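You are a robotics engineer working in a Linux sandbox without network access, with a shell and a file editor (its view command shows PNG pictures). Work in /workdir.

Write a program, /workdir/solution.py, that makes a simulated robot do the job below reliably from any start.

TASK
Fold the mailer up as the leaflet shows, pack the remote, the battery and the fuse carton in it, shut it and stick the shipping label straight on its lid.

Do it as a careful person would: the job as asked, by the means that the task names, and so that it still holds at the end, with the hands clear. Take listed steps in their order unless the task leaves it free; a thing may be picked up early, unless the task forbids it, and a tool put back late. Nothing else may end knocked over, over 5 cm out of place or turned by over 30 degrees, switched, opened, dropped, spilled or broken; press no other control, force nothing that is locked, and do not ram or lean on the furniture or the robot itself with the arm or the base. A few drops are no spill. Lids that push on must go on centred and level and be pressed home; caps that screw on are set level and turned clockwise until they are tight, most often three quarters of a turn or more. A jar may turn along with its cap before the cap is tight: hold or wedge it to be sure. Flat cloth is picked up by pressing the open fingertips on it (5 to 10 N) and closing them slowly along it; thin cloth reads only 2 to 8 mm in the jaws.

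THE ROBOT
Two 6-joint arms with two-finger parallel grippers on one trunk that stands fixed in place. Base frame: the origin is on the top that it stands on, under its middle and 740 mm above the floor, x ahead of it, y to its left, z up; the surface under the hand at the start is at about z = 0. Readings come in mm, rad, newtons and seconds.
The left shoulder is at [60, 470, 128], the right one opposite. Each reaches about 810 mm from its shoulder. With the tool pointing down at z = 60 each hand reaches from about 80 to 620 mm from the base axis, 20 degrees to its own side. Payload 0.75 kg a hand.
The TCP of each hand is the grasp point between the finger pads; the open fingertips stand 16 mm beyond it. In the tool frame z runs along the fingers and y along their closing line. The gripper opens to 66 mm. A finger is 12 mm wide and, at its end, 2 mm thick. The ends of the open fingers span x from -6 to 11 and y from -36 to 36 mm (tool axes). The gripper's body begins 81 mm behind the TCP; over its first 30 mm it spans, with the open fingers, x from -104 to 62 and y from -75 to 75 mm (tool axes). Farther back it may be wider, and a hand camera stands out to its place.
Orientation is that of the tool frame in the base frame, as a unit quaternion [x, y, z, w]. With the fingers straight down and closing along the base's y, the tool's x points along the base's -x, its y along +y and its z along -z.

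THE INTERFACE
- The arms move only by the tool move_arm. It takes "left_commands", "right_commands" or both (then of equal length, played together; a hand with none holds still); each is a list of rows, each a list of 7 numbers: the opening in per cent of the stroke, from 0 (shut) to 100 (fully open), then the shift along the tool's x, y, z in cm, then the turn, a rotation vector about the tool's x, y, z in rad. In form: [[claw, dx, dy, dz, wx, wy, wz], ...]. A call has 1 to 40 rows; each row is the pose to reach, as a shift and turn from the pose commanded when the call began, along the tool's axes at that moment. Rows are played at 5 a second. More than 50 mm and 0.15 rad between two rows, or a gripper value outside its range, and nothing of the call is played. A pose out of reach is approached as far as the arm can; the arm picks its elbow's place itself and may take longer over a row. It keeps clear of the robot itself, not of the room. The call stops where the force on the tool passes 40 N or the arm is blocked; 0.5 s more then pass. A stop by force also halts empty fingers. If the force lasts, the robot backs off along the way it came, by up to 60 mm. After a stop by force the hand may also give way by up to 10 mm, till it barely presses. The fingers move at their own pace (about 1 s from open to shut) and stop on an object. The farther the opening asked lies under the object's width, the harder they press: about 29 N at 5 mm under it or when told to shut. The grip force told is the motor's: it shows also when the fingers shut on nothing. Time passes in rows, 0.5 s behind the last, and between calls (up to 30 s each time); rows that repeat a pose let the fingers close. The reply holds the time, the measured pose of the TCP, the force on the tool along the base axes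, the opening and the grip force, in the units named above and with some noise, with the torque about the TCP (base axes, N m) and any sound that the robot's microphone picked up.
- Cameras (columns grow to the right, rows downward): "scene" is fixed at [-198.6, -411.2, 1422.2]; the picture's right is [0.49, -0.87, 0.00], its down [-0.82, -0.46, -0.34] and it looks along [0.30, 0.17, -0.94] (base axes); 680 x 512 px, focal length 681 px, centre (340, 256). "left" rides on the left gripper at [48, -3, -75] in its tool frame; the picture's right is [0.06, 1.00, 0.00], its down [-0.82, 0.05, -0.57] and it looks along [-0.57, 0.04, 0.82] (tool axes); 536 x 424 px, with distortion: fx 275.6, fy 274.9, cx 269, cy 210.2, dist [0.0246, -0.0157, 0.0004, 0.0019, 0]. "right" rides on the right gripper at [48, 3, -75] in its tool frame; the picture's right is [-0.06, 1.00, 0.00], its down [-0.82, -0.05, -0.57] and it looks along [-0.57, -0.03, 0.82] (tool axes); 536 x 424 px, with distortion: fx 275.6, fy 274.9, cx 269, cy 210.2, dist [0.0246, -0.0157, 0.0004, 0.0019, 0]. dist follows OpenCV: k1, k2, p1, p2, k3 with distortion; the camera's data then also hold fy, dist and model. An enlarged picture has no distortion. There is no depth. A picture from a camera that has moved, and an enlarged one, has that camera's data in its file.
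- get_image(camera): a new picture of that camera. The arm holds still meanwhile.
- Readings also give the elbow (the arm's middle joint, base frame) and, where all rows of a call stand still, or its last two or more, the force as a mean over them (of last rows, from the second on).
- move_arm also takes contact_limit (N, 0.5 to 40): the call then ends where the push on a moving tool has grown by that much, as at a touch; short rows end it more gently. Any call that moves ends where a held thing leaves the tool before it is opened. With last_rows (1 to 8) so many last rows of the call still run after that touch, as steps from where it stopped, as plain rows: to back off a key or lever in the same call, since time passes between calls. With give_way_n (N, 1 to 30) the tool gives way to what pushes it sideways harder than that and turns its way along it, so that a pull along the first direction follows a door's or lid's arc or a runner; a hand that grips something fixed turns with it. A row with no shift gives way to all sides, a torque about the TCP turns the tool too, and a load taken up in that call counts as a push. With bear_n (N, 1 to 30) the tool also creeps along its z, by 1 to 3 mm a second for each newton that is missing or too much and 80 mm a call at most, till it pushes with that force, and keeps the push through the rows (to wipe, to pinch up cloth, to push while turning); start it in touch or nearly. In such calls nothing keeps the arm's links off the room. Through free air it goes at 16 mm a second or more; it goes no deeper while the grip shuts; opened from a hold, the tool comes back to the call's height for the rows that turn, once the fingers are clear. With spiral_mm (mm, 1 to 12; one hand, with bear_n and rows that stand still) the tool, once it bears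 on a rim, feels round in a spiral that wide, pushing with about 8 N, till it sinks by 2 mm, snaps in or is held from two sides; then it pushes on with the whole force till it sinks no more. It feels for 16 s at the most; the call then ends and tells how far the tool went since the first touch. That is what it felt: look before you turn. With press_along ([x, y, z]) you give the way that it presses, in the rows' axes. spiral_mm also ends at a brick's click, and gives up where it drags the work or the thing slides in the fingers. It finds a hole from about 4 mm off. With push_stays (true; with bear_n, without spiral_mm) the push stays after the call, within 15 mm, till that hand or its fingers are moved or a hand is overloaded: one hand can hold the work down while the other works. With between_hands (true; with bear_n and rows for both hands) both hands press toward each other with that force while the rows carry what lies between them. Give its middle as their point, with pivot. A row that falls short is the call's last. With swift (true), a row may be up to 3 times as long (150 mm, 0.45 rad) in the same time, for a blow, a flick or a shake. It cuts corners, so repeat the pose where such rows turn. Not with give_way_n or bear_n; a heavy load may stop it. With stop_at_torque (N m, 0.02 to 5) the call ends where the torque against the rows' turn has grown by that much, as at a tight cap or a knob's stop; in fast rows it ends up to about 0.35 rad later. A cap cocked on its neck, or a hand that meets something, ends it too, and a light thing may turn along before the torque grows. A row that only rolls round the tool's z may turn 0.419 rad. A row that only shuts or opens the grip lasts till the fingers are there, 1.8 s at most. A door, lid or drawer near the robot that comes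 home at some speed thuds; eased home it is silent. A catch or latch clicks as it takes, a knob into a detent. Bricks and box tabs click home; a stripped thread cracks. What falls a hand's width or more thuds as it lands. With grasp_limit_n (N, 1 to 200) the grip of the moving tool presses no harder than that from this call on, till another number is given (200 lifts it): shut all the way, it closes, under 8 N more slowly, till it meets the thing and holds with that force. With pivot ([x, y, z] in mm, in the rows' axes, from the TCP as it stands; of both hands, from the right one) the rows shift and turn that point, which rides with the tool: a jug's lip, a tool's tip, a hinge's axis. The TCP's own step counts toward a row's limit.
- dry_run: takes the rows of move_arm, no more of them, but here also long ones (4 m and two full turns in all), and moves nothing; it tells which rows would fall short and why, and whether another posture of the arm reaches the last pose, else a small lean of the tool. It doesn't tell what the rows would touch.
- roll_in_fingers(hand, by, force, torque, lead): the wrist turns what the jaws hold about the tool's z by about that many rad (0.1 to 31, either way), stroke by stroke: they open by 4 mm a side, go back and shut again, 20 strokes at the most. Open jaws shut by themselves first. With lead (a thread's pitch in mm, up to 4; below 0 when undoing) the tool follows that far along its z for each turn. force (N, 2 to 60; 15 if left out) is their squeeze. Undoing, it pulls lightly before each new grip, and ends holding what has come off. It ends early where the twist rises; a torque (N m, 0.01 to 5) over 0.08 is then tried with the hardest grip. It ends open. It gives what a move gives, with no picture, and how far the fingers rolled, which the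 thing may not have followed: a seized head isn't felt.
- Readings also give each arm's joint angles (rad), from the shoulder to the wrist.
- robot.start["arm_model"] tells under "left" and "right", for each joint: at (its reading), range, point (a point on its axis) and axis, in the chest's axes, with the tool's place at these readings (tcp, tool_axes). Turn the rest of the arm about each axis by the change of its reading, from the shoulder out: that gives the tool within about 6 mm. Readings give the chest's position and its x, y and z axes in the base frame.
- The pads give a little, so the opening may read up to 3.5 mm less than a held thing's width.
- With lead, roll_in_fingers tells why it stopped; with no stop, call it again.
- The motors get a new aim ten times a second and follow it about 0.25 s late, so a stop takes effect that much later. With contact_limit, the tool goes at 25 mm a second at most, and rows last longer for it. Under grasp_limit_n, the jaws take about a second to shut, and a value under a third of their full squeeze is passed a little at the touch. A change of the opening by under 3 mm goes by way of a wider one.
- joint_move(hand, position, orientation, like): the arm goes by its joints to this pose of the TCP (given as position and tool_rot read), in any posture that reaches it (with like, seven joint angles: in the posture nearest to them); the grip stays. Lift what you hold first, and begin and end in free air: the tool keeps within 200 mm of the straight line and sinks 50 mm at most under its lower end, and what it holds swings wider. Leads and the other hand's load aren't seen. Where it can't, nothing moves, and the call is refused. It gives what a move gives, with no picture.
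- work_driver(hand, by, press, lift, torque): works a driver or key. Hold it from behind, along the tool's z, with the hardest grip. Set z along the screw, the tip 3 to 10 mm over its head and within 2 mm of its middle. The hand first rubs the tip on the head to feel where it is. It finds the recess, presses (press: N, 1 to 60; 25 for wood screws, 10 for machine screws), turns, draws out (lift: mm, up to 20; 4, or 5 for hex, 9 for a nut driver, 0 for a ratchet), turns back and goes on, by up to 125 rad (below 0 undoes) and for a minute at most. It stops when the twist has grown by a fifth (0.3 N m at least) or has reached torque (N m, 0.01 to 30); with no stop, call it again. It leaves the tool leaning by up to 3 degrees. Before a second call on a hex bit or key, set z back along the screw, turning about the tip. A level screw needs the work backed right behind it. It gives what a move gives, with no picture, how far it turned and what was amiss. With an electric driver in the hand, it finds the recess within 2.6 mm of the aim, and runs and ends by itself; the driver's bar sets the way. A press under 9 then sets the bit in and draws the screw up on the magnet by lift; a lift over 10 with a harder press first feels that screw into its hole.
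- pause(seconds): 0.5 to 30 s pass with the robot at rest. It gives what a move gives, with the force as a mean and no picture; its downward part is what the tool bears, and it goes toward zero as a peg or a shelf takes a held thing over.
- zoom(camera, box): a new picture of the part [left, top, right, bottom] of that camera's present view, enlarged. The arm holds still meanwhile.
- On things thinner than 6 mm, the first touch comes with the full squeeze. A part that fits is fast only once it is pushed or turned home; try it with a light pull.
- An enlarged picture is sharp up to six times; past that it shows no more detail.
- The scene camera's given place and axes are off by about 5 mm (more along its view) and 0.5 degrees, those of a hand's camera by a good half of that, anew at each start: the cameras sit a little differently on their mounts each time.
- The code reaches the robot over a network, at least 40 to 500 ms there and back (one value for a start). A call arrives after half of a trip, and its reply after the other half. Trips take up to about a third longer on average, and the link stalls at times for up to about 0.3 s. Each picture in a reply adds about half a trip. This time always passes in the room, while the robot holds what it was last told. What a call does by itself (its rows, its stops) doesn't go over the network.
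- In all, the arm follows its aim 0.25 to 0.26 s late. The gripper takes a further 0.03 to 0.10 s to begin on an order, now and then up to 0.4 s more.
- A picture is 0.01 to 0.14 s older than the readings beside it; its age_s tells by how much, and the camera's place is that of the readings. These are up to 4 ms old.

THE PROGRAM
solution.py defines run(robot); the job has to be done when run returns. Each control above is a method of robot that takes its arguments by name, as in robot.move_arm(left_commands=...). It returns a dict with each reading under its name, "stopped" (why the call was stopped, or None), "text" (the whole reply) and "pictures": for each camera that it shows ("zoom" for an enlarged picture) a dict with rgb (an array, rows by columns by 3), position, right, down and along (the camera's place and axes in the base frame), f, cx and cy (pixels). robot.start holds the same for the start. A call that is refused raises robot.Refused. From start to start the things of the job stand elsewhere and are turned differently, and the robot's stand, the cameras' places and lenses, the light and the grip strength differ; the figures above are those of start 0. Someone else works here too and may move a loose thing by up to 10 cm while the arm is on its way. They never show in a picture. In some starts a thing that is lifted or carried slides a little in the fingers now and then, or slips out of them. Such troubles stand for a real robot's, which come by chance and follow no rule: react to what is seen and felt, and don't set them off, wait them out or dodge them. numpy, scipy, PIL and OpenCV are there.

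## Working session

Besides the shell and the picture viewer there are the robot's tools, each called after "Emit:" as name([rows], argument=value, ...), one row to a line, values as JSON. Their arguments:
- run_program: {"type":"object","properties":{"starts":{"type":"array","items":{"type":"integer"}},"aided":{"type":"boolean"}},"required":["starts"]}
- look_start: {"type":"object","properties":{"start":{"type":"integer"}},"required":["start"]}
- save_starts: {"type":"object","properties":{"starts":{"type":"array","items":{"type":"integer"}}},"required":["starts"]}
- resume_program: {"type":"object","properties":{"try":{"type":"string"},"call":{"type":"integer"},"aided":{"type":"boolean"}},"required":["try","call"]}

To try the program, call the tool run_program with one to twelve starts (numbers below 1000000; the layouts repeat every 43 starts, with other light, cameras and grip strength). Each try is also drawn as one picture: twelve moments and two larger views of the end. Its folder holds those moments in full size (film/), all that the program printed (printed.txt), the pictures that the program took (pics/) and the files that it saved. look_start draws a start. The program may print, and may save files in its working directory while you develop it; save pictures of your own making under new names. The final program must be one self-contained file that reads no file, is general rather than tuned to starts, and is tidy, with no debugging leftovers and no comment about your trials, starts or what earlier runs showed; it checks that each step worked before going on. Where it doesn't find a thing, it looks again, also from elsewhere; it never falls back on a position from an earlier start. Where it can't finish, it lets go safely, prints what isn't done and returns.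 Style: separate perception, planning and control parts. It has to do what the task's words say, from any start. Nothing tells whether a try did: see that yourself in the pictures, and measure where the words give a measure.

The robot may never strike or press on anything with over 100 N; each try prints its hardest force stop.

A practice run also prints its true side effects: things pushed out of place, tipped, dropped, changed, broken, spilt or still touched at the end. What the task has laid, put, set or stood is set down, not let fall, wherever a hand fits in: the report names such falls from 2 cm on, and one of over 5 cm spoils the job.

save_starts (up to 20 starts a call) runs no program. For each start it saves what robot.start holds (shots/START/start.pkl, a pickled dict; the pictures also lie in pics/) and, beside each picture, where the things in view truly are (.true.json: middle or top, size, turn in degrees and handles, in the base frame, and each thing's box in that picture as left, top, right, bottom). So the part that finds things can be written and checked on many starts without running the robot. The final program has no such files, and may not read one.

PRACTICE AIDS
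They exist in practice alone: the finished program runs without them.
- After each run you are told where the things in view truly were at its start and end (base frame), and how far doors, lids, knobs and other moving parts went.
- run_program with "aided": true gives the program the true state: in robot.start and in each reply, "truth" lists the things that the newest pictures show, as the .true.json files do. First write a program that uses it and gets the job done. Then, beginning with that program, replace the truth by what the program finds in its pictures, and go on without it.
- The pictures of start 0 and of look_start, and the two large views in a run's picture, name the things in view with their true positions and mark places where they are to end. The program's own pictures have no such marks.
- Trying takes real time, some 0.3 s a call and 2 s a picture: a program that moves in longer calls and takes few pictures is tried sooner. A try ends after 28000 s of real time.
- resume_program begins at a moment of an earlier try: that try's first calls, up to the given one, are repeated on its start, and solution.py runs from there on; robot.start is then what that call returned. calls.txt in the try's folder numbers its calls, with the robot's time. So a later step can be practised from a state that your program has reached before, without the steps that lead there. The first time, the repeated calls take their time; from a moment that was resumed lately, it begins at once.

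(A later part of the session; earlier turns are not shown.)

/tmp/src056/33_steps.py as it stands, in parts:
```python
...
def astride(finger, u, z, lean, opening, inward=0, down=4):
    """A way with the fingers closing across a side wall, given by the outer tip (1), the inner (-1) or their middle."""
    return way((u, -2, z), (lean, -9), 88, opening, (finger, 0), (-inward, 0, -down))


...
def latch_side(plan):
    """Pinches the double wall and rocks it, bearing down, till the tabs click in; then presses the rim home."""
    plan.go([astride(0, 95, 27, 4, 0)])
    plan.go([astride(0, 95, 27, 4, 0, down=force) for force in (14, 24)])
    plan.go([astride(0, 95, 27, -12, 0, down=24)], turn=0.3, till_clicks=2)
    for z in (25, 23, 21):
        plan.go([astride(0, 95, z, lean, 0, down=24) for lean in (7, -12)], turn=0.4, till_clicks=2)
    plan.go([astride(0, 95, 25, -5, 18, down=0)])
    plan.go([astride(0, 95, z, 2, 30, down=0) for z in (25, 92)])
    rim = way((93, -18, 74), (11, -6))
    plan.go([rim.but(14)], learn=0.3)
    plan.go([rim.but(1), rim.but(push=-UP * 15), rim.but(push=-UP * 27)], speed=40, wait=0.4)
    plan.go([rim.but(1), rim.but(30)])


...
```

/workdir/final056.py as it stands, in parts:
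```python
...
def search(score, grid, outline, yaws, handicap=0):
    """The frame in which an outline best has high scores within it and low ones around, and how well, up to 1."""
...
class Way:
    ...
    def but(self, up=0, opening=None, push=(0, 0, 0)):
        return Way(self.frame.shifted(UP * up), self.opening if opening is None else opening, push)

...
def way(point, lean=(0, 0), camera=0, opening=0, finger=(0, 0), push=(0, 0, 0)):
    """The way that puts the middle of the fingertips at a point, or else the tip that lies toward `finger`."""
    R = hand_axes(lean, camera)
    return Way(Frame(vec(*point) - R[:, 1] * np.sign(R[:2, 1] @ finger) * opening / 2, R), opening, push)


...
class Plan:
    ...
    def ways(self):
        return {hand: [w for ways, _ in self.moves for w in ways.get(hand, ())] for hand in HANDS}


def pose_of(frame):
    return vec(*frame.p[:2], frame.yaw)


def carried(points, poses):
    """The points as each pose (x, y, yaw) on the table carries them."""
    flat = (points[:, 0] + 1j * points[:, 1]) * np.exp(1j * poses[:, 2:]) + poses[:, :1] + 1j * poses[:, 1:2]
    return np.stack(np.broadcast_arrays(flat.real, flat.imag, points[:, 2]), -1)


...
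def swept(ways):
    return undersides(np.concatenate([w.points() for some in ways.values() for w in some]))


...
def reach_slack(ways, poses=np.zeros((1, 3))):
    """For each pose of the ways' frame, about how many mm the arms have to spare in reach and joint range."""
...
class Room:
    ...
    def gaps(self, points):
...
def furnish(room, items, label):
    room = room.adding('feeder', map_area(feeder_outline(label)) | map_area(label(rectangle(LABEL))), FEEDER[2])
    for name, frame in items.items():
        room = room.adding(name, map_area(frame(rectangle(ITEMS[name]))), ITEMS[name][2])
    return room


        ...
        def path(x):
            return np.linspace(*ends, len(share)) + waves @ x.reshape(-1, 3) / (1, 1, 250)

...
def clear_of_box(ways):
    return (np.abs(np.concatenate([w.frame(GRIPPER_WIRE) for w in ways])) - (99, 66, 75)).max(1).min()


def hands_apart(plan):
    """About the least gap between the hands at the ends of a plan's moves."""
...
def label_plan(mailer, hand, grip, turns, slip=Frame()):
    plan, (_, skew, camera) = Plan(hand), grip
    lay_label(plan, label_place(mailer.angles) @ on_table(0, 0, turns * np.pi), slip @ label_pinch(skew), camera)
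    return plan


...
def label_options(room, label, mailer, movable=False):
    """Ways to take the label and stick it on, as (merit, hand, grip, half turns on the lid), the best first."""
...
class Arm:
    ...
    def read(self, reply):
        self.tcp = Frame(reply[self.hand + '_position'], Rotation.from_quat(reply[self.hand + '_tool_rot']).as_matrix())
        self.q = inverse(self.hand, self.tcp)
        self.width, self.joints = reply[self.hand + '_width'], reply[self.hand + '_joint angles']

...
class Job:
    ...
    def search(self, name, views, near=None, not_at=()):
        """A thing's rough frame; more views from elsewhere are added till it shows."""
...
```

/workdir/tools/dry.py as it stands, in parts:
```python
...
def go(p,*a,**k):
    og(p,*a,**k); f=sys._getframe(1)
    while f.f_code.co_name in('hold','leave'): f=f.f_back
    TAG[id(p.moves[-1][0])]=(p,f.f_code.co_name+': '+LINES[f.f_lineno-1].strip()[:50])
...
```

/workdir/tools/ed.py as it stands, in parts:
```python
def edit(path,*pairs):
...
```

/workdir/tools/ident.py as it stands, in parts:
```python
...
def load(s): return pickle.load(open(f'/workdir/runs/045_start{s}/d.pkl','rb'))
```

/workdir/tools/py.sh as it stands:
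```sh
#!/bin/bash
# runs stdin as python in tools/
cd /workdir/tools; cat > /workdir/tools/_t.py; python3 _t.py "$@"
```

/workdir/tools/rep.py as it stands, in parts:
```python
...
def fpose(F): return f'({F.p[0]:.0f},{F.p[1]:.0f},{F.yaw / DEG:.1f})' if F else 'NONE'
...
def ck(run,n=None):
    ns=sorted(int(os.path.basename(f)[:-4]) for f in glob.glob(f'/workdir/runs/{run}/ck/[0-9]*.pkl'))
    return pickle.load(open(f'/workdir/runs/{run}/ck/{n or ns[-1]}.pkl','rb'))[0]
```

View /tmp/a.png

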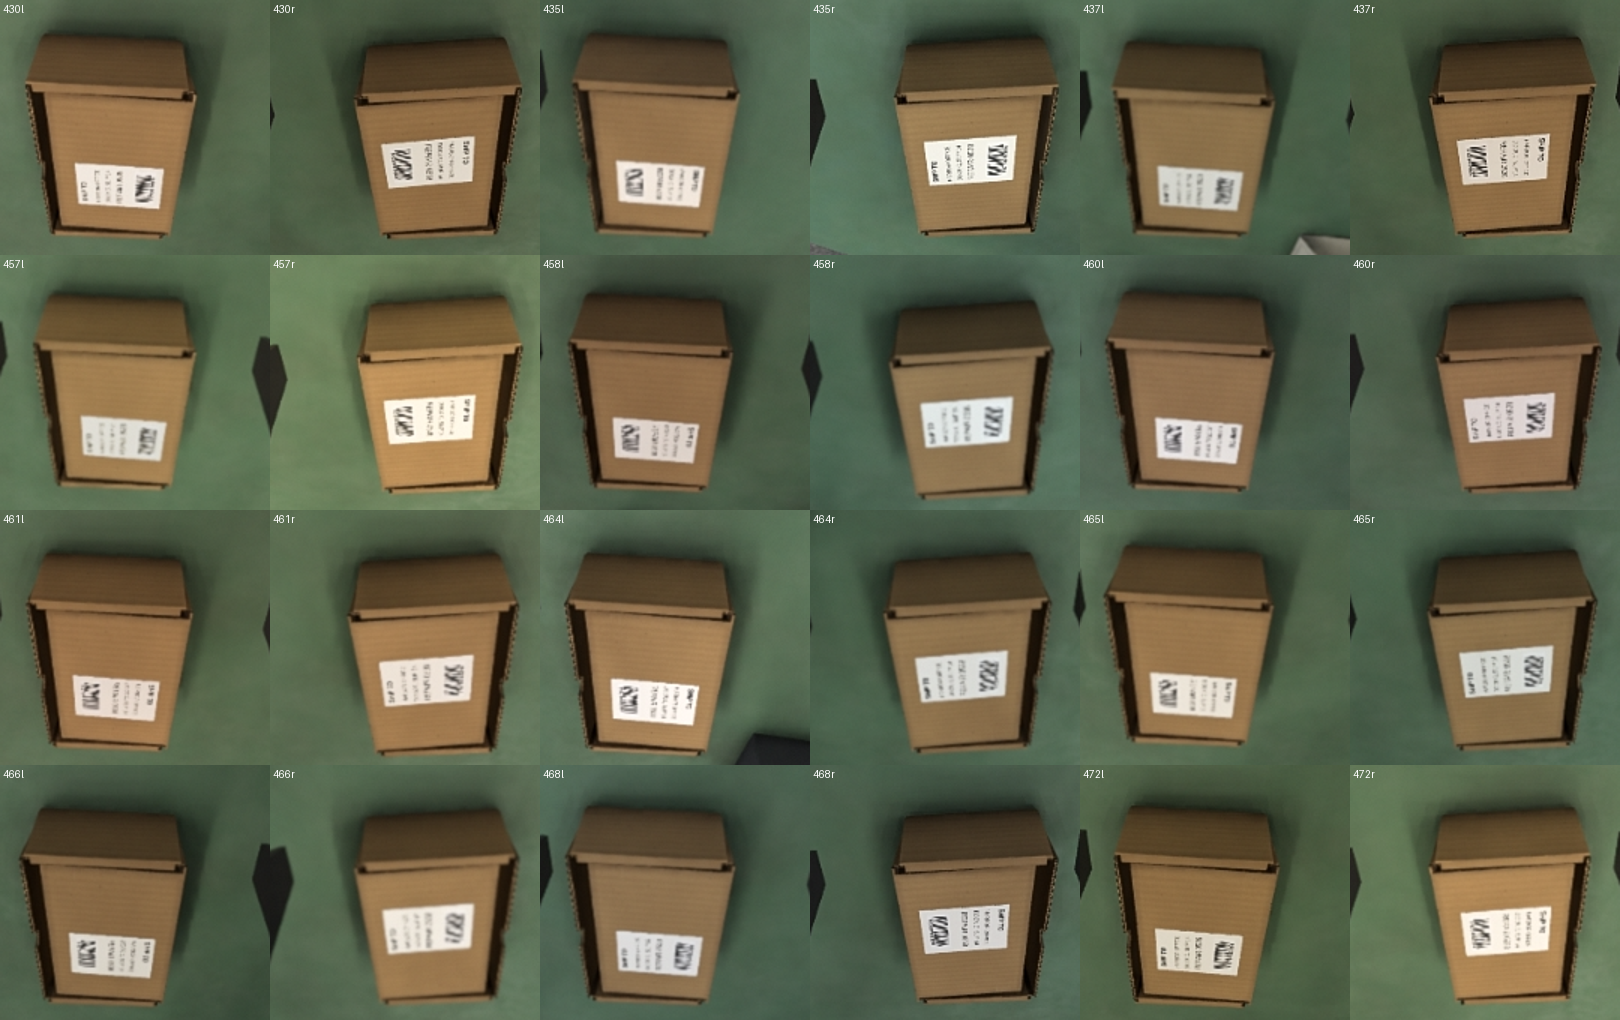

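View /workdir/runs/056_start437/film.png

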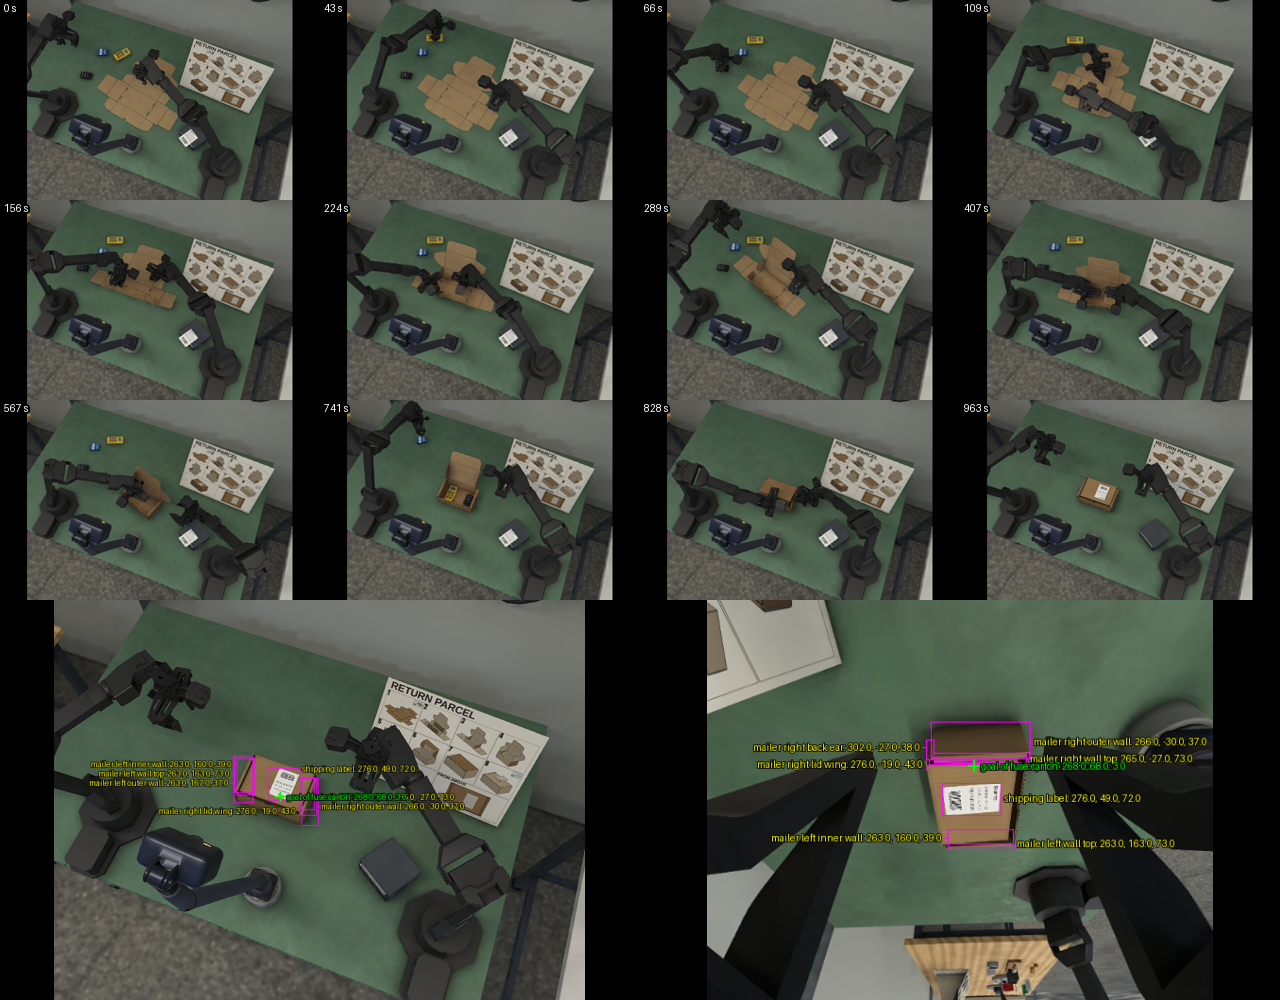

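```bash
cd /workdir && for d in runs/055_* runs/052_*; do echo -n "${d:5} "; grep -n 'latch_side' $d/moves.txt | awk '{print}' | grep -E '\[(8|9|10)[0-9] -(1|2)[0-9] (6|7)[0-9]\]' | sed -E 's/.*latch_side:[0-9]+ //; s/ w[0-9-]+ \|.*( r[LR][0-9]+)?/ /' | tr '\n' ' '; grep '^END' $d/out.txt | grep -oE ' (B|rR|rL|L|T|F)[0-9]+' | tr -d '\n'; echo -n ' '; grep -A1 -E 'crease_lid|tuck_in|press_lid' $d/out.txt | grep -oE 'by (l|r)' | tr -d '\n' | sed 's/by //g'; echo; done; grep -E 'latch_side|roll_side' runs/055_start426/moves.txt | cut -c1-200 | tail -24
```

```text
055_start389 r[93 -19 75] e[-0.2 -0.6 0.6] F[-5 3 26]   F87 B85 L98 T82 rR94 rL84 lll
055_start393 r[94 -19 74] e[1.1 -1.1 -0.2] F[-3 2 24]   F87 B85 L97 T82 rR95 rL95 lrl
055_start396 r[94 -19 75] e[0.5 -0.6 0.7] F[-3 0 27]   F87 B85 L97 T82 rR92 rL92 lrr
055_start398 r[93 -18 75] e[-0.1 0.2 0.9] F[-5 3 26]   F88 B85 L97 T82 rR95 rL86 lll
055_start400 r[93 -17 74] e[-0.2 0.6 0.1] F[-2 3 24]   F89 B85 L97 T82 rR94 rL94 lrl
055_start402 r[94 -18 74] e[0.9 -0. 0.4] F[0 0 24]   F86 B84 L98 T81 rR89 rL90 lrl
055_start407 r[95 -18 73] e[1.6 0.4 -0.6] F[0 0 21]   F87 B85 L97 T82 rR95 rL94 lrl
055_start408 r[94 -19 74] e[1.4 -1.4 0.3] F[-2 1 26]   F87 B85 L98 T81 rR92 rL92 lrl
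055_start411 r[94 -18 74] e[0.7 0.2 -0.4] F[-6 0 25]   F88 B85 L97 T82 rR95 rL95 lrrr
055_start412 r[93 -18 74] e[-0.3 -0.1 0.4] F[-5 2 26]   F89 B85 L97 T82 rR95 rL94 lrl
055_start426 r[93 -19 74] e[0.4 -0.9 -0.2] F[-4 2 26]   F87 B85 L97 T82 rR95 rL81 lll
055_start427 r[93 -17 74] e[0.5 0.8 -0. ] F[-3 0 26]   F89 B85 L97 T82 rR94 rL86 llr
052_start301 r[93 -17 75] e[0.1 0.5 0.7] F[-3 1 27]   F88 B85 L97 T82 rR94 rL94 rl
052_start303  
052_start306 r[94 -19 74] e[0.9 -0.8 -0.2] F[-3 2 25]   F86 B84 L98 T81 rR91 rL88 rll
052_start308 r[94 -19 73] e[0.5 -1. -1.1] F[0 -1 22]   F88 B86 L97 T82 rR95 rL90 llr
052_start313 r[93 -18 73] e[0.4 0.3 -0.7] F[-4 2 26]   F86 B85 L97 T82 rR95 rL95 lrr
052_start317 r[93 -19 74] e[-0.1 -0.7 0.1] F[-3 2 27]   F88 B83 L99 T80 rR84 rL81 lll
052_start318 r[94 -18 74] e[1.1 -0.4 0.1] F[0 -1 22]   F89 B85 L97 T82 rR95 rL85 llr
052_start320 r[94 -18 74] e[0.9 0.4 0. ] F[-2 1 25]   F88 B85 L97 T82 rR85 rL95 rrr
052_start323 r[93 -18 75] e[0.2 -0.4 0.9] F[-4 2 26]   F88 B85 L97 T82 rR94 rL95 lrr
052_start327 r[94 -19 74] e[0.7 -0.7 -0.2] F[-1 -1 22]   F88 B83 rR83 rL81 
052_start333 r[93 -19 74] e[0.4 -0.8 -0.3] F[0 0 22]   F89 B84 L98 T81 rR84 rL90 lrl
052_start334 r[92 -18 75] e[-0.6 -0.1 0.9] F[-2 1 26]   F89 B85 L97 T82 rR95 rL94 lrl
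#212 476s latch_side:1329 r[95 -5 24] e[-0.4 -2.6 -3. ] F[13 -6 18] w14 | [271, 60, 2] -83 t0 F87 B89 oR90 rR80 iR100 beR90 feR90 beL89 feL86 wL10
#212 476s latch_side:1329 r[95 -5 24] e[-0.4 -2.6 -3. ] F[13 -6 18] w14 | [271, 60, 2] -83 t0 F87 B89 oR90 rR80 iR100 beR90 feR90 beL89 feL86 wL10
#212 476s latch_side:1329 r[95 -5 24] e[-0.4 -2.6 -3. ] F[13 -6 18] w14 | [271, 60, 2] -83 t0 F87 B89 oR90 rR80 iR100 beR90 feR90 beL89 feL86 wL10
#213 477s latch_side:1330 r[96 -2 20] e[0.7 -0.1 -5.4] F[-8 4 -1] w18 | [273, 58, 2] -82 t0 F87 B89 oR90 rR83 iR96 beR90 feR90 beL87 feL85 wL10
#214 479s latch_side:1331 r[94 -1 87] e[-0.9 0.8 -4.6] F[0 0 -5] w30 | [273, 58, 2] -82 t0 F87 B89 oR90 rR83 iR96 beR90 feR90 beL87 feL85
#215 482s latch_side:1333 r[93 -19 84] e[-0.2 -0.5 -4. ] F[-4 3 -2] w0 | [273, 58, 2] -82 t0 F87 B89 oR90 rR83 iR96 beR90 feR90 beL87 feL85
#217 485s latch_side:1334 r[93 -19 74] e[0.4 -0.9 -0.2] F[-4 2 26] w0 | [273, 58, 2] -82 t0 F87 B89 oR90 rR83 iR96 beR90 feR90 beL87 feL85
#218 486s latch_side:1335 r[92 -16 101] e[-0.5 1.5 -2.6] F[-1 0 -3] w0 | [273, 57, 2] -82 t0 F87 B89 oR90 rR83 iR96 beR90 feR90 beL87 feL85
#219 492s roll_side:1354 r[230 15 251] e[0.4 -0.1 1.5] F[-2 2 -1] w66 l[-230 17 249] e[0.2 2. -1. ] F[-2 -4 -4] w66 | [273, 57, 2] -82 t0 F87 B89 T-9 oR90 rR83 iR96 beR90 beL81 feL85 wL10
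@233 roll_side
#241 542s roll_side:1349 l[-79 -2 35] e[0.2 0.6 -0.4] F[-6 -1 3] w40 | [274, 51, 2] -83 t0 F90 B84 rR83 oL89 rL89 iL53 beL90 feL90 wL8
#242 544s roll_side:1350 l[-94 -3 24] e[-0.4 -1. -2.1] F[7 2 0] w16 | [273, 56, 2] -82 t0 F90 B84 rR83 oL89 rL75 iL97 beL89 feL90 wL8
#243 544s latch_side:1325 l[-95 -3 24] e[0. -1.2 -2.6] F[8 1 1] w15 | [273, 56, 2] -82 t0 F90 B84 rR83 oL89 rL74 iL98 beL89 feL90 wL8
#244 546s latch_side:1326 l[-97 -3 23] e[-1.9 -1.4 -3.5] F[0 0 14] w9 | [274, 54, 5] -81 t2 F90 B84 rR83 oL90 rL74 iL106 beL90 feL90 wL8
#245 548s latch_side:1327 l[-95 -4 22] e[-0.5 -2. -5.4] F[-9 -3 13] w13 | [277, 52, 2] -79 t0 F90 B84 rR83 oL90 rL81 iL99 beL90 feL90 wL8
#245 548s latch_side:1329 l[-95 -4 22] e[-0.5 -2. -5.4] F[-9 -3 13] w13 | [277, 52, 2] -79 t0 F90 B84 rR83 oL90 rL81 iL99 beL90 feL90 wL8
#245 548s latch_side:1329 l[-95 -4 22] e[-0.5 -2. -5.4] F[-9 -3 13] w13 | [277, 52, 2] -79 t0 F90 B84 rR83 oL90 rL81 iL99 beL90 feL90 wL8
#245 548s latch_side:1329 l[-95 -4 22] e[-0.5 -2. -5.4] F[-9 -3 13] w13 | [277, 52, 2] -79 t0 F90 B84 rR83 oL90 rL81 iL99 beL90 feL90 wL8
#246 549s latch_side:1330 l[-96 -3 22] e[-1.4 -0.8 -2.8] F[7 3 -2] w18 | [276, 55, 2] -80 t0 F90 B84 rR83 oL90 rL81 iL98 beL90 feL90 wL8
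#247 551s latch_side:1331 l[-95 -1 90] e[0.2 0.8 -1.5] F[0 -1 -4] w30 | [276, 55, 2] -80 t0 F90 B84 rR83 oL90 rL81 iL98 beL90 feL90 wL8
#248 554s latch_side:1333 l[-94 -18 86] e[-0.7 0. -1.6] F[6 3 0] w0 | [276, 55, 2] -80 t0 F90 B84 rR83 oL90 rL81 iL98 beL90 feL90 wL8
#250 557s latch_side:1334 l[-94 -18 74] e[-1.4 0.4 -0.2] F[0 1 24] w0 | [276, 55, 2] -80 t0 F90 B84 rR83 oL90 rL81 iL98 beL90 feL90 wL8
#251 558s latch_side:1335 l[-93 -18 103] e[0.1 -0.5 -0.8] F[0 0 -4] w0 | [276, 55, 2] -80 t0 F90 B84 rR83 oL90 rL81 iL98 beL90 feL90 wL8
#252 561s roll_side:1354 l[-230 15 251] e[-0.1 -0.3 1.4] F[0 0 -4] w66 r[229 15 250] e[-0.6 -0.5 -0.1] F[4 -5 -3] w66 | [276, 55, 2] -80 t0 B84 T-9 oR90 rR83 iR96 oL90 rL81 iL98 beL90 wL8
```

```bash
cd /workdir && tools/py.sh <<'E'
from rep import *
import re
for d in sorted(glob.glob('/workdir/runs/055_*')):
    run=os.path.basename(d); out=open(d+'/out.txt').read()
    n=int(re.search(r'@(\d+) stick',out)[1]); c=ck(run,n); fixed=pickle.load(open(d+'/ck/fixed.pkl','rb'))[0]
    room=furnish(fixed,c['items'],c['label']); m=c['mailer']
    o=label_options(room,c['label'],m)
    s=''
    for t in (0,1):
        b=[x for x in o if x[3]==t][0]; plan=label_plan(m,*b[1:]); w=plan.ways(); P=pose_of(m.frame)[None]
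        s+=f' | t{t} {b[0]:.0f} {b[1][0]}{b[2]} room {room.gaps(carried(swept(w),P)).min()-12:.0f} reach {reach_slack(w,P)[0]:.0f} apart {hands_apart(plan)-15:.0f} box {clear_of_box(w[plan.hand]):.0f}'
    print(run[-3:],fpose(m.frame),s)
E
```

```text
389 (297,-1,-76.8)  | t0 7 r(51, 55, 180) room 123 reach 34 apart 28 box 21 | t1 -164 r(55, 25, 0) room 123 reach -159 apart -12 box 33
393 (330,42,-83.7)  | t0 14 r(52, 0, 0) room 29 reach 56 apart 21 box 45 | t1 5 r(51, -55, 0) room 62 reach 35 apart 20 box 25
396 (329,43,-83.8)  | t0 14 r(52, 0, 0) room 28 reach 55 apart 21 box 45 | t1 -10 r(35, -65, 180) room 26 reach 66 apart 21 box 20
398 (269,59,-90.2)  | t0 -37 r(60, 0, 0) room -35 reach 29 apart 21 box 45 | t1 7 r(54, -35, 0) room 14 reach 14 apart 18 box 38
400 (328,41,-83.5)  | t0 14 r(52, 0, 0) room 27 reach 58 apart 21 box 45 | t1 -46 r(51, -55, 180) room -37 reach 31 apart 20 box 17
402 (283,30,-91.0)  | t0 -35 r(55, -25, 0) room 48 reach -32 apart -5 box 38 | t1 5 r(51, -55, 0) room 135 reach 69 apart 20 box 25
407 (328,44,-82.9)  | t0 12 r(60, 0, 0) room 27 reach 56 apart 21 box 45 | t1 5 r(51, -55, 0) room 86 reach 32 apart 20 box 26
408 (327,45,-84.1)  | t0 14 r(52, 0, 0) room 27 reach 53 apart 21 box 45 | t1 -5 r(50, -65, 0) room 10 reach 73 apart 21 box 17
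411 (281,27,-90.4)  | t0 2 l(35, -65, 0) room 50 reach 10 apart 28 box 13 | t1 8 r(54, -35, 0) room 69 reach 26 apart 18 box 39
412 (329,57,-83.3)  | t0 14 r(52, 0, 0) room 30 reach 44 apart 21 box 45 | t1 -48 r(51, -55, 180) room -39 reach 20 apart 20 box 17
426 (298,120,-76.3)  | t0 7 r(52, 0, 0) room 8 reach 7 apart 21 box 45 | t1 -67 r(52, -45, 0) room 56 reach -60 apart 19 box 33
427 (267,57,-97.9)  | t0 -10 r(54, 35, 0) room -6 reach 37 apart 26 box 24 | t1 -8 r(55, -25, 180) room -2 reach -1 apart 13 box 33
```

```bash
cd /workdir && cat tools/dry.py; cat tools/dryall.sh tools/drysum.py
```

```text
"""plays src on a perfect robot with true things; reports moves, clearances and joint limits.  dry.py [-v] starts"""
import sys,os,pickle,time,glob,json,traceback,numpy as np
V='-v' in sys.argv
src=''.join(open(f).read() for f in sorted(glob.glob('/workdir/src/*.py'))); exec(compile(src,'solution.py','exec')); LINES=src.splitlines()
np.set_printoptions(precision=0,suppress=True,linewidth=200)
def truth(n):
    T={}
    for f in sorted(glob.glob(f'/workdir/shots/{n}/pics/*.true.json')):
        d=json.load(open(f))
        for t in (d if isinstance(d,list) else d['things']): T[t['name']]=t
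    return T
class Solid:
    def __init__(s,c,step=14): s.faces=np.unique(ConvexHull(c).equations.round(4),axis=0); s.points=wire(np.array(c,float),step)
    def gap(s,p): return (p@s.faces[:,:3].T+s.faces[:,3]).max(1).min()
GS=[Solid(g) for g in GRIPPER]; FS={s:Solid(FINGER*(1,s,1)) for s in(1,-1)}
PS={n:Solid([(u,v,z) for u,v in p[3] for z in(0,CARD)],8) for n,p in PANELS.items()}
def parts(w): return [(w.frame,s) for s in GS]+[(w.frame@Frame((0,s*w.opening/2,0)),f) for s,f in FS.items()]
def gapb(A,B):
    g=[]
    for a,b in((A,B),(B,A)):
        p=np.concatenate([f(s.points) for f,s in a]); g+=[s.gap(f.local(p)) for f,s in b]
    return min(g)
class Fake:
    class Refused(Exception): pass
    def __init__(s,n): s.start=pickle.load(open(f'/workdir/shots/{n}/start.pkl','rb')); s.t=0; s.n=0
    def move_arm(s,**k):
        s.t+=len(k['left_commands'])/5+.8; s.n+=1; r=dict(s.start); r['stopped']=None; r['text']='time_s'; r['heard']='click, click'
        for h in HANDS:
            a=job.rig[h]; F=forward(h,a.wanted); r[h+'_position']=F.p; r[h+'_tool_rot']=Rotation.from_matrix(F.R).as_quat(); r[h+'_width']=a.aim.opening+2
        return r
Fake.dry_run=lambda s,**k:{'text':''} if max(map(len,k.values()))<=40 else 1/0
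Fake.joint_move=lambda s,**k:{**s.start,'stopped':None}
trace=[]; oc=Arm.command
def command(a,w): r=oc(a,w); trace.append((a.hand,w,a.wanted)); return r
Arm.command=command
om=Rig.move; moving=set()
def move(rig,ways,*a,**k):
    trace.clear(); om(rig,ways,*a,**k); o=''
    if not trace: return
    P={h:[(w,q) for hh,w,q in trace if hh==h] for h in HANDS}
    g=min([gapb(parts(a),parts(b)) for (a,_),(b,_) in list(zip(*P.values()))[::-2] if np.linalg.norm(a.frame.p-b.frame.p)<330]+[99])
    if g<(15 if V else 6): o+=f' HANDS {g:.0f}'
    for h in ways:
        Q=np.array([q for _,q in P[h]])
        for j in range(6):
            if Q[:,j].min()<[-3,-1.75,.3,-3,.17,-3][j] or Q[:,j].max()>JOINT_HIGH[j]+.03: o+=f' {h[0]}q{j} {Q[:,j].min():.2f}..{Q[:,j].max():.2f}'
        if len(Q)>1 and np.abs(np.diff(Q,axis=0)).max()>.6: o+=f' {h[0]}jump {np.abs(np.diff(Q,axis=0)).max():.2f}'
        pts=np.concatenate([w.points() for w,_ in P[h]])
        for n in('tall','plates','bases','shoulders','feeder','upper arms'):
            g=ROOM.only(n).gaps(pts).min()
            if g<4 and not(n=='feeder' and stage=='stick'): o+=f' {h[0]}:{n} {g:.0f}'
        m=job.mailer
        for n in PANELS:
            c=n; mv=False
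            while c: mv|=c in moving; c=PANELS[c][0]
            fr=panel_frame(n,m.angles)
            if mv or np.allclose(fr.R,np.eye(3)) or (moving and not V): continue
            if PS[n].gap((m.frame@fr).local(pts))>25: continue
            g=min(gapb(parts(w),[(m.frame@fr,PS[n])]) for w,_ in P[h])
            if g<(3 if V else 0): o+=f' {h[0]}:{n} {g:.0f}'
    if o:
        f=[f for f in traceback.extract_stack() if f.filename=='solution.py'][-1]
        print('   !',WHERE[0] if f.name=='perform' else f.name+': '+LINES[f.lineno-1].strip()[:45],'->',o)
Rig.move=move; WHERE=['']; TAG={}
og=Plan.go
def go(p,*a,**k):
    og(p,*a,**k); f=sys._getframe(1)
    while f.f_code.co_name in('hold','leave'): f=f.f_back
    TAG[id(p.moves[-1][0])]=(p,f.f_code.co_name+': '+LINES[f.f_lineno-1].strip()[:50])
Plan.go=go; op=Rig.perform
def perform(rig,moves,frame=Frame()):
    for mv in moves:
        p,WHERE[0]=TAG.get(id(mv[0]),(None,'slide')); moving.clear()
        moving.update(['x']+[k for k,v in p.result.items() if abs(v-job.mailer.angles[k])>20] if p else ['floor']); op(rig,[mv],frame)
    moving.clear(); LOG.append(WHERE[0].split(':')[0][:9]+(f'({p.hand[0]}{job.room.slack(p.ways(),pose_of(job.mailer.frame)[None])[0]:.0f})' if p else '')); return True
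Rig.perform=perform
fit_mailer=lambda v,e,b:(e,[0]); Rig.look=lambda *a:None; Job.calibrate=lambda *a:None
find_in_box=lambda *a:None; SLABS['label'].fit=lambda v,f,r:f if r[0]==12 or job.tries['lay the label',] else None
def find_thing(v,n,near): return job.label if n=='label' else job.items[n]
def spy(name,fmt):
    f=globals()[name]
    def g(*a,**k):
        t=time.time(); r=f(*a,**k); LOG.append(fmt(r,*a)+(f'[{time.time()-t:.1f}s]' if V else '')); return r
    globals()[name]=g
spy('best_station',lambda r,*a:f'STATION{r*(1,1,1/DEG)}'); spy('parking_place',lambda r,*a:f'PARK {a[1][:3]}{r.p[:2]}')
spy('label_options',lambda r,*a:f'LABEL {r[0][0]:.0f}{r[0][1:]}' if r else 'NOLABEL'); spy('plan_slide',lambda r,ro,m,*a:f'cage{r[1]}/{len(r[0])-1}' if m.angles['front']<20 else 'tow')
spy('nudges',lambda r,ro,n,i:f'NUDGE{r[0][0]:.0f}')
for n in map(int,[a for a in sys.argv[1:] if a!='-v']):
    fake=Fake(n); job=Job(fake); T=truth(n); F=lambda k,z=0:on_table(*T[k]['centre'][:2],T[k]['yaw']*DEG,z); LOG=[]; TAG.clear()
    job.mailer=Mailer(F('mailer')); job.items={k:F(k) for k in ITEMS}; job.label=F('shipping label',75)
    g=map_grid(0); v=job.rig.scene; tab=clear_table([v])
    ys,xs=np.nonzero(cv2.morphologyEx(tab.astype('u1'),cv2.MORPH_OPEN,np.ones((5,5)))); clear=cv2.fillConvexPoly(np.zeros(MAP_SHAPE,'u1'),cv2.convexHull(np.c_[xs,ys].astype('i4')),1)>0
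    if n not in(5,37): clear|=(g[...,0]>-80)&(g[...,0]<690)&(abs(g[...,1])<560)
    if 'leaflet' in T: clear&=~map_area(F('leaflet')(rectangle(T['leaflet']['size'])))
    else:
        w=cv2.morphologyEx((v.from_above((v.brightness>105)&~v.table&~v.card,g)&((g[...,0]>440)|(g[...,0]<0))).astype('u1'),cv2.MORPH_CLOSE,np.ones((25,25)))>0; clear&=~w
    job.fixed=job.rig.room=fixtures(clear,job.mailer,job.items,job.label); ROOM=job.room
    try:
        for stage in('set_up','fold','pack','fold','stick','fold','inspect')[:int(os.environ.get('N',9))]: getattr(job,stage)()
    except (CannotGoOn,Blocked) as e: LOG.append('FAIL '+str(e))
    print(n,' '.join(LOG).replace('.]',']').replace('. ',' '),f't={fake.t:.0f} calls={fake.n}',flush=True)
#!/bin/bash
cd /workdir; (timeout 1500 python3 tools/dry.py $(seq 0 2 42) > /tmp/d0.txt 2>&1 & timeout 1500 python3 tools/dry.py $(seq 1 2 42) > /tmp/d1.txt 2>&1; wait)
grep -hv '^   !' /tmp/d0.txt /tmp/d1.txt | sort -n | python3 -c "
import sys,re
for l in sys.stdin:
    if not l[0].isdigit(): print(l.rstrip()); continue
    print(l.split()[0],*re.findall(r'path-\d+|NUDGE\S+|cage\S+|\w+\([lr]-\d+\)|FAIL.*',l),'tows',l.count('slide')-l.count('cage'),'park',l.count('PARK'),re.sub(r\"[' ]|ight|eft\",'',(re.findall(r'LABEL.*?\d\)(?= )',l)+[''])[0][5:]),end=' | ')
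"
import re,sys,collections
C=collections.defaultdict(list)
for f in sys.argv[1:]:
    cur=[]
    for l in open(f):
        if l.startswith('   !'): cur.append(l)
        else:
            n=l.split()[0]
            for w in cur:
                where,what=w[5:].rsplit('->',1)
                for k,v in re.findall(r"(HANDS|[lr]q\d|[lr]jump|[lr]:\([^)]*\)|[lr]:\w+) (\S+)",what):
                    C[(where[:48].strip(),re.sub(r"^[lr]:?|, -?1|[(')]",'',k))].append((n,v))
            cur=[]
for k,v in sorted(C.items(),key=lambda kv:-len(kv[1])):
    v=[x for x in v if x[0] not in '1 5 16 18 24 26 37 39 40'.split()] if 'all' not in __import__('os').environ else v
    if v: print(len(v),k[0],'|',k[1],' '.join(f'{a}:{b}' for a,b in v[:3]))
```

```bash
cd /workdir && for r in 049 052 053 055; do for d in runs/${r}_*; do grep -A1 -E '>> [0-9]+ .*(force|N)' $d/moves.txt | grep -v 'left the tool' | grep -B1 -E '^#' | grep -A1 -E '>>.*[0-9] N' | grep -v '^--' | sed -E "s/^ +>> /${d:5:3}_${d:14} /" | cut -c1-175; done; done | head -60; cat tools/mv.sh
```

```text
049_265 73 ['stopped in row 4 (left hand): the force on the tool passed its limit at 40 N (the readings are from after the stop); the commanded pose is now the mea']
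#73 119s raise_front:1157 r[43 -94 6] e[0. 0. 0.] F[-3 1 3] w66 l[47 42 6] e[0. 0. 0.] F[2 4 3] w0 | [298, 114, 2] -89 t0 
049_286 37 ['stopped in row 10 (left hand): the force on the tool passed its limit at 40 N (the readings are from after the stop); the commanded pose is now the me']
#37 71s slide l[-158 -67 0] e[0. 0. 0.] F[1 2 0] w0 r[154 62 -1] e[0. 0. 0.] F[-3 -2 0] w0 | [202, 50, 2] -130 t0 
049_299 61 ['stopped in row 9 (left hand): the force on the tool passed its limit at 49 N (the readings are from after the stop); the commanded pose is now the mea']
#61 99s slide l[-163 -75 1] e[0. 0. 0.] F[1 0 0] w0 r[159 67 -1] e[0. 0. 0.] F[-2 -1 5] w0 | [134, 77, 2] -84 t0 
052_301 52 ['stopped in row 22 (right hand): the force on the tool passed its limit at 40 N (the readings are from after the stop); the commanded pose is now the m']
#52 113s slide l[274 116 0] e[0. 0. 0.] F[3 -9 2] w0 r[-116 46 0] e[0. 0. 0.] F[0 0 4] w0 | [328, -69, 2] 3 t0 
052_323 37 ['stopped in row 10 (left hand): the force on the tool passed its limit at 40 N (the readings are from after the stop); the commanded pose is now the me']
#37 64s slide l[-160 -71 1] e[0. 0. 0.] F[1 2 -1] w0 r[162 71 1] e[0. 0. 0.] F[0 -1 5] w0 | [288, 51, 2] -89 t0 
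052_323 47 ['stopped in row 10 (left hand): the force on the tool passed its limit at 40 N (the readings are from after the stop); the commanded pose is now the me']
#47 89s slide l[-161 -72 1] e[0. 0. 0.] F[1 1 -1] w0 r[160 70 1] e[0. 0. 0.] F[0 -1 8] w0 | [288, 51, 2] -89 t0 
052_323 57 ['stopped in row 10 (left hand): the force on the tool passed its limit at 40 N (the readings are from after the stop); the commanded pose is now the me']
#57 114s slide l[-153 -68 3] e[0. 0. 0.] F[7 3 2] w13 r[160 71 1] e[0. 0. 0.] F[1 1 3] w0 | [289, 49, 2] -89 t0 
052_323 67 ['stopped in row 10 (left hand): the force on the tool passed its limit at 40 N (the readings are from after the stop); the commanded pose is now the me']
#67 139s slide l[-162 -71 1] e[0. 0. 0.] F[2 3 0] w0 r[163 73 1] e[0. 0. 0.] F[1 0 4] w0 | [289, 49, 2] -89 t0 
052_323 77 ['stopped in row 9 (left hand): the force on the tool passed its limit at 40 N (the readings are from after the stop); the commanded pose is now the mea']
#77 164s slide l[-160 -71 2] e[0. 0. 0.] F[5 4 3] w13 r[162 73 1] e[0. 0. 0.] F[0 1 3] w0 | [289, 49, 2] -89 t0 
052_323 87 ['stopped in row 10 (left hand): the force on the tool passed its limit at 40 N (the readings are from after the stop); the commanded pose is now the me']
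#87 190s slide l[-161 -72 1] e[0. 0. 0.] F[2 2 -1] w0 r[162 74 1] e[0. 0. 0.] F[0 1 6] w0 | [289, 49, 2] -89 t0 
052_333 63 ['stopped in row 15 (left hand): the force on the tool passed its limit at 40 N (the readings are from after the stop); the commanded pose is now the me']
#63 127s raise_front:1164 r[45 1 43] e[0. 0. 0.] F[-2 0 4] w34 l[45 45 8] e[0. 0. 0.] F[0 1 0] w0 | [301, 63, 2] -85 t0 F141 feR-11 feL-11
053_345 68 ['stopped in row 32 (left hand): the force on the tool passed its limit at 40 N (the readings are from after the stop); the commanded pose is now the me']
#68 135s slide l[261 -38 0] e[0. 0. 0.] F[-3 -8 5] w0 r[-104 24 1] e[0. 0. 0.] F[-5 3 0] w0 | [250, -28, 2] 25 t0 
053_345 133 ['stopped in row 15 (left hand): the force on the tool passed its limit at 40 N (the readings are from after the stop); the commanded pose is now the me']
#133 288s raise_front:1176 r[43 0 43] e[0. 0. 0.] F[-1 1 3] w34 l[46 44 8] e[0. 0. 0.] F[0 0 0] w0 | [306, 68, 2] -84 t0 F141 feR-11 feL-11
053_348 52 ['stopped in row 4 (left hand): the force on the tool passed its limit at 40 N (the readings are from after the stop); the commanded pose is now the mea']
#52 110s slide l[4 -112 -1] e[0. 0. 0.] F[1 2 0] w0 r[141 93 0] e[0. 0. 0.] F[-8 5 5] w0 | [198, 86, 2] -113 t0 
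053_348 65 ['stopped in row 8 (left hand): the force on the tool passed its limit at 40 N (the readings are from after the stop); the commanded pose is now the mea']
#65 147s slide l[20 -90 1] e[0. 0. 0.] F[2 2 0] w0 r[126 133 0] e[0. 0. 0.] F[-7 8 4] w0 | [233, 83, 2] -100 t0 
053_358 69 ['stopped in row 4 (right hand): the force on the tool passed its limit at 40 N (the readings are from after the stop); the commanded pose is now the me']
#69 126s slide l[-165 78 1] e[0. 0. 0.] F[-6 2 0] w0 r[-14 -108 0] e[0. 0. 0.] F[-3 2 3] w0 | [176, -117, 2] -68 t0 
053_362 86 ['stopped in row 3 (left hand): the force on the tool passed its limit at 40 N (the readings are from after the stop); the commanded pose is now the mea']
#86 201s raise_front:1170 r[46 -93 10] e[0. 0. 0.] F[-3 2 2] w66 l[44 46 7] e[0. 0. 0.] F[1 0 1] w0 | [305, 70, 2] -77 t0 
053_373 282 ['stopped in row 14 (left hand): the force on the tool passed its limit at 47 N (the readings are from after the stop); the commanded pose is now the me']
#282 652s slide l[-36 -28 78] e[0. 0. 0.] F[-2 1 3] w63 | [340, 35, 2] -83 t0 F88 B84 L-19 rR82 oL90 rL83 iL97 beL90 feL90 wL93
053_385 52 ['stopped in row 9 (left hand): the force on the tool passed its limit at 41 N (the readings are from after the stop); the commanded pose is now the mea']
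#52 96s slide l[-161 -76 2] e[0. 0. 0.] F[2 0 1] w0 r[161 69 -1] e[0. 0. 0.] F[-1 0 3] w0 | [134, 77, 2] -84 t0 
055_389 61 ['stopped in row 9 (right hand): the force on the tool passed its limit at 40 N (the readings are from after the stop); the commanded pose is now the me']
#61 132s slide l[315 33 -1] e[0. 0. 0.] F[0 -13 4] w0 r[-14 211 1] e[0. 0. 0.] F[7 4 4] w0 | [312, 28, 2] -65 t0 
055_400 75 ['stopped in row 3 (left hand): the force on the tool passed its limit at 40 N (the readings are from after the stop); the commanded pose is now the mea']
#75 120s raise_front:1173 r[45 -98 8] e[0. 0. 0.] F[-3 2 1] w66 l[46 45 8] e[0. 0. 0.] F[0 -1 0] w0 | [313, 76, 2] -85 t0 
055_426 69 ['stopped in row 15 (left hand): the force on the tool passed its limit at 40 N (the readings are from after the stop); the commanded pose is now the me']
#69 146s raise_front:1179 r[44 1 43] e[0. 0. 0.] F[-2 0 4] w34 l[45 45 7] e[0. 0. 0.] F[0 0 0] w0 | [287, 72, 2] -84 t0 F141 feR-10 feL-10
#!/bin/bash
# mv.sh run_start from to [parts regex]
awk -v a=$2 -v b=$3 '/^#/{n=substr($1,2)+0; if(n>=a&&n<=b)print}' /workdir/runs/$1/moves.txt | python3 -c "
import sys,re
for l in sys.stdin:
    a,b=l.split('|'); a=re.sub(r'-?\d+\.\d*',lambda m:str(round(float(m[0]))),a); a=re.sub(r' \d+s \w*:',' :',a).replace(' ]',']')
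    print(a.strip(),'|',*re.findall(r'\[.*\] \S+',b.replace(',','')),*re.findall(r'\b(?:${4:-[a-zA-Z]+})-?\d+',b))"
```

```bash
cd /workdir && tools/mv.sh 055_start400 72 88 'F'; echo; tools/mv.sh 055_start426 63 76 'F'; echo; for d in runs/055_* runs/053_*; do echo -n "${d:14} "; grep raise_front $d/moves.txt | head -12 | python3 -c "
import sys,re,numpy as np
o=[]
for l in sys.stdin:
    m=re.findall(r'([lr])\[-?4\d 4\d -?\d\] e\[.*?\] F\[(.*?)\]',l)
    if m: o.append(m[0][0]+str(round(np.linalg.norm([float(x) for x in m[0][1].split()]))))
print(*o)"; done
```

```text
#72 :1169 l[45 43 5] e[0 0 3] F[3 3 25] w0 | [310 75 2] -85
#73 :1171 r[45 -101 17] e[0 2 1] F[-2 1 3] w66 | [310 75 2] -85
#74 :1172 r[48 -100 5] e[3 -4 -1] F[9 -22 2] w66 l[45 43 5] e[0 0 3] F[1 10 26] w0 | [310 75 2] -85
#75 :1173 r[45 -98 8] e[0 0 0] F[-3 2 1] w66 l[46 45 8] e[0 0 0] F[0 -1 0] w0 | [313 76 2] -85
#78 :1997 l[47 46 167] e[1 2 -3] F[0 -1 -2] w0 r[45 -99 167] e[0 -2 -3] F[9 -3 -3] w66 | [313 76 2] -85
#79 :2069 l[-231 15 252] e[-1 0 2] F[2 5 3] w66 r[230 13 250] e[0 -2 0] F[-5 4 3] w66 | [313 76 2] -85
#82 :1168 r[45 -106 108] e[0 -1 2] F[8 -3 -2] w66 l[45 44 50] e[0 1 2] F[-6 -6 1] w0 | [313 76 2] -85
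#83 :1169 l[45 44 15] e[0 1 1] F[1 2 2] w0 | [313 76 2] -85
#84 :1169 l[45 44 6] e[0 0 3] F[9 6 22] w0 | [313 76 2] -85
#85 :1171 r[45 -104 18] e[0 -1 2] F[-3 0 3] w66 | [313 76 2] -85
#86 :1172 r[48 -100 5] e[3 -4 -1] F[12 -24 4] w66 l[45 44 5] e[0 1 3] F[7 12 24] w0 | [313 76 2] -85
#87 :1173 r[56 -54 52] e[11 14 -12] F[9 -8 0] w66 l[44 46 5] e[-1 3 3] F[0 5 22] w0 | [316 77 2] -85 F64
#88 :1175 r[45 -77 71] e[0 -1 -4] F[3 1 -3] w66 l[44 46 6] e[-1 3 3] F[4 2 21] w0 | [316 77 2] -85 F29

#63 :1169 l[45 43 5] e[0 0 2] F[3 0 20] w0 | [286 71 2] -84
#64 :1171 r[45 -102 15] e[0 0 -1] F[-1 1 3] w66 | [286 71 2] -84
#65 :1172 r[46 -96 5] e[2 0 0] F[9 -20 5] w66 l[45 43 5] e[0 0 2] F[7 10 25] w0 | [286 71 2] -84
#66 :1173 r[46 -70 60] e[1 -3 -4] F[8 -15 9] w66 l[45 44 5] e[0 1 2] F[5 10 27] w0 | [286 71 2] -84 F50
#67 :1175 r[45 -76 73] e[0 0 -2] F[-4 1 -2] w66 l[45 44 5] e[0 1 2] F[1 -1 21] w0 | [286 71 2] -84 F21
#68 :1177 r[46 -108 18] e[1 -1 1] F[0 0 2] w66 l[45 44 5] e[0 1 2] F[2 1 19] w0 | [286 71 2] -84 F21
#69 :1179 r[44 1 43] e[0 0 0] F[-2 0 4] w34 l[45 45 7] e[0 0 0] F[0 0 0] w0 | [287 72 2] -84 F141
#72 :1997 l[45 46 164] e[1 1 -6] F[0 0 -4] w0 r[43 1 169] e[0 1 -1] F[8 -4 -3] w45 | [329 77 2] -80 F77
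#73 :2069 l[-230 16 249] e[0 1 -1] F[5 4 2] w66 r[230 15 248] e[0 0 -2] F[-5 5 1] w66 | [329 77 2] -80 F77
#76 :2069 l[-218 57 248] e[0 0 -2] F[-3 -4 -4] w66 r[236 -25 252] e[2 1 2] F[3 -6 -3] w66 | [329 77 2] -80 F77

389 l22 l28 l25 l20 l17 l19 l17
393 l23 l25 l26 l23 l18 l20 l18
396 l25 l28 l24 l27 l18 l20 l18
398 l26 l29 l25 l24 l18 l22 l17
400 l25 l28 l1 l25
402 l26 l29 l22 l22 l19 l19 l18
407 l25 l28 l23 l25 l17 l18 l16
408 l24 l30 l24 l25 l21 l19 l21
411 l26 l27 l26 l28 l22 l21 l19
412 l26 l27 l25 l23 l18 l19 l18
426 l20 l28 l29 l21 l19 l0
427 r26 r24 r26 r23 r19 r19 r18
345 l23 l26 l25 l25 l20 l0
347 l23 l26 l27 l27 l18 l18 l18
348 l22 l27 l22 l25 l21 l19 l19
352 l25 l26 l26 l23 l19 l20 l19
354 l23 l29 l26 l23 l19 l19 l20
358 l22 l26 l20 l22 l17 l18 l17
362 l24 l28 l1 l21
367 l27 l30 l25 l23 l19 l22 l20
373 l22 l26 l26 l27 l19 l20 l20
381 r23 r24 r22 r24 r18 r19 r20
383 l23 l27 l23 l24 l17 l20 l18
385 l22 l24 l28 l24 l22 l19 l20
```

```bash
cd /workdir && tools/py.sh <<'E'
from ed import edit
edit('src/33_steps.py',
('''    rim = way((93, -18, 74), (11, -6))
    plan.go([rim.but(14)], learn=0.3)
''','''    rim = astride(0, 92.5, 74, 0, 3, down=0)
    plan.go([rim.but(14)] * 4, learn=0.3)
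'''))
E
(python3 tools/dry.py 22 > /tmp/d0.txt & python3 tools/dry.py 7 > /tmp/d1.txt; wait); cat /tmp/d0.txt /tmp/d1.txt | cut -c1-400; for d in runs/055_*; do echo -n "${d:14} "; grep -E 'latch_side:133[345]' $d/moves.txt | python3 -c "
import sys,re
print(*[(re.findall(r'r'+l.split('latch_side')[1][6].upper()+r'(\d+)',l)+['?'])[0] for l in sys.stdin])"; done
```

```text
22 STATION[300  75 -83] cage11/11 slide PARK rem[536 316] slide raise_fro(r22) raise_bac(l14) fold_ears(l19) fold_ears(r11) break_sid(r11) roll_side(r10) break_sid(l9) roll_side(l4) fold_wing(l10) STATION[270   0 -90] tow slide fold_wing(r18) lean_lid(l18) LABEL 8('right', (54, -35, 0), 1) STATION[285   0 -90] slide slide slide crease_li(l7) tuck_in(l16) press_lid(r80) LABEL 8('right', (54, -35, 0
   ! go_home: self.rig.move(homes, FAST, 0.73, by_joints=Tr ->  r:tall -8
7 STATION[285 120 -90] cage12/12 slide PARK rem[573 334] slide PARK bat[323 452] slide raise_fro(r14) raise_bac(l19) fold_ears(l6) STATION[ 285    0 -104] tow slide fold_ears(r-5) STATION[285  60 -83] tow slide break_sid(l22) roll_side(l21) break_sid(r20) roll_side(r16) fold_wing(l25) STATION[ 240   45 -104] tow slide fold_wing(r25) lean_lid(r17) LABEL 14('right', (52, 0, 180), 0) STATION[285   0 
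389 83 83 83 84 84 84
393 84 84 84 84 84 84
396 82 82 82 84 84 84
398 86 86 86 84 84 84
400 82 82 82 81 81 81
402 82 82 82 82 82 83
407 83 83 83 83 83 83
408 83 83 83 80 80 80
411 80 80 80 81 81 81
412 82 82 82 84 84 84
426 83 83 83 81 81 81
427 82 82 82 81 81 81
```

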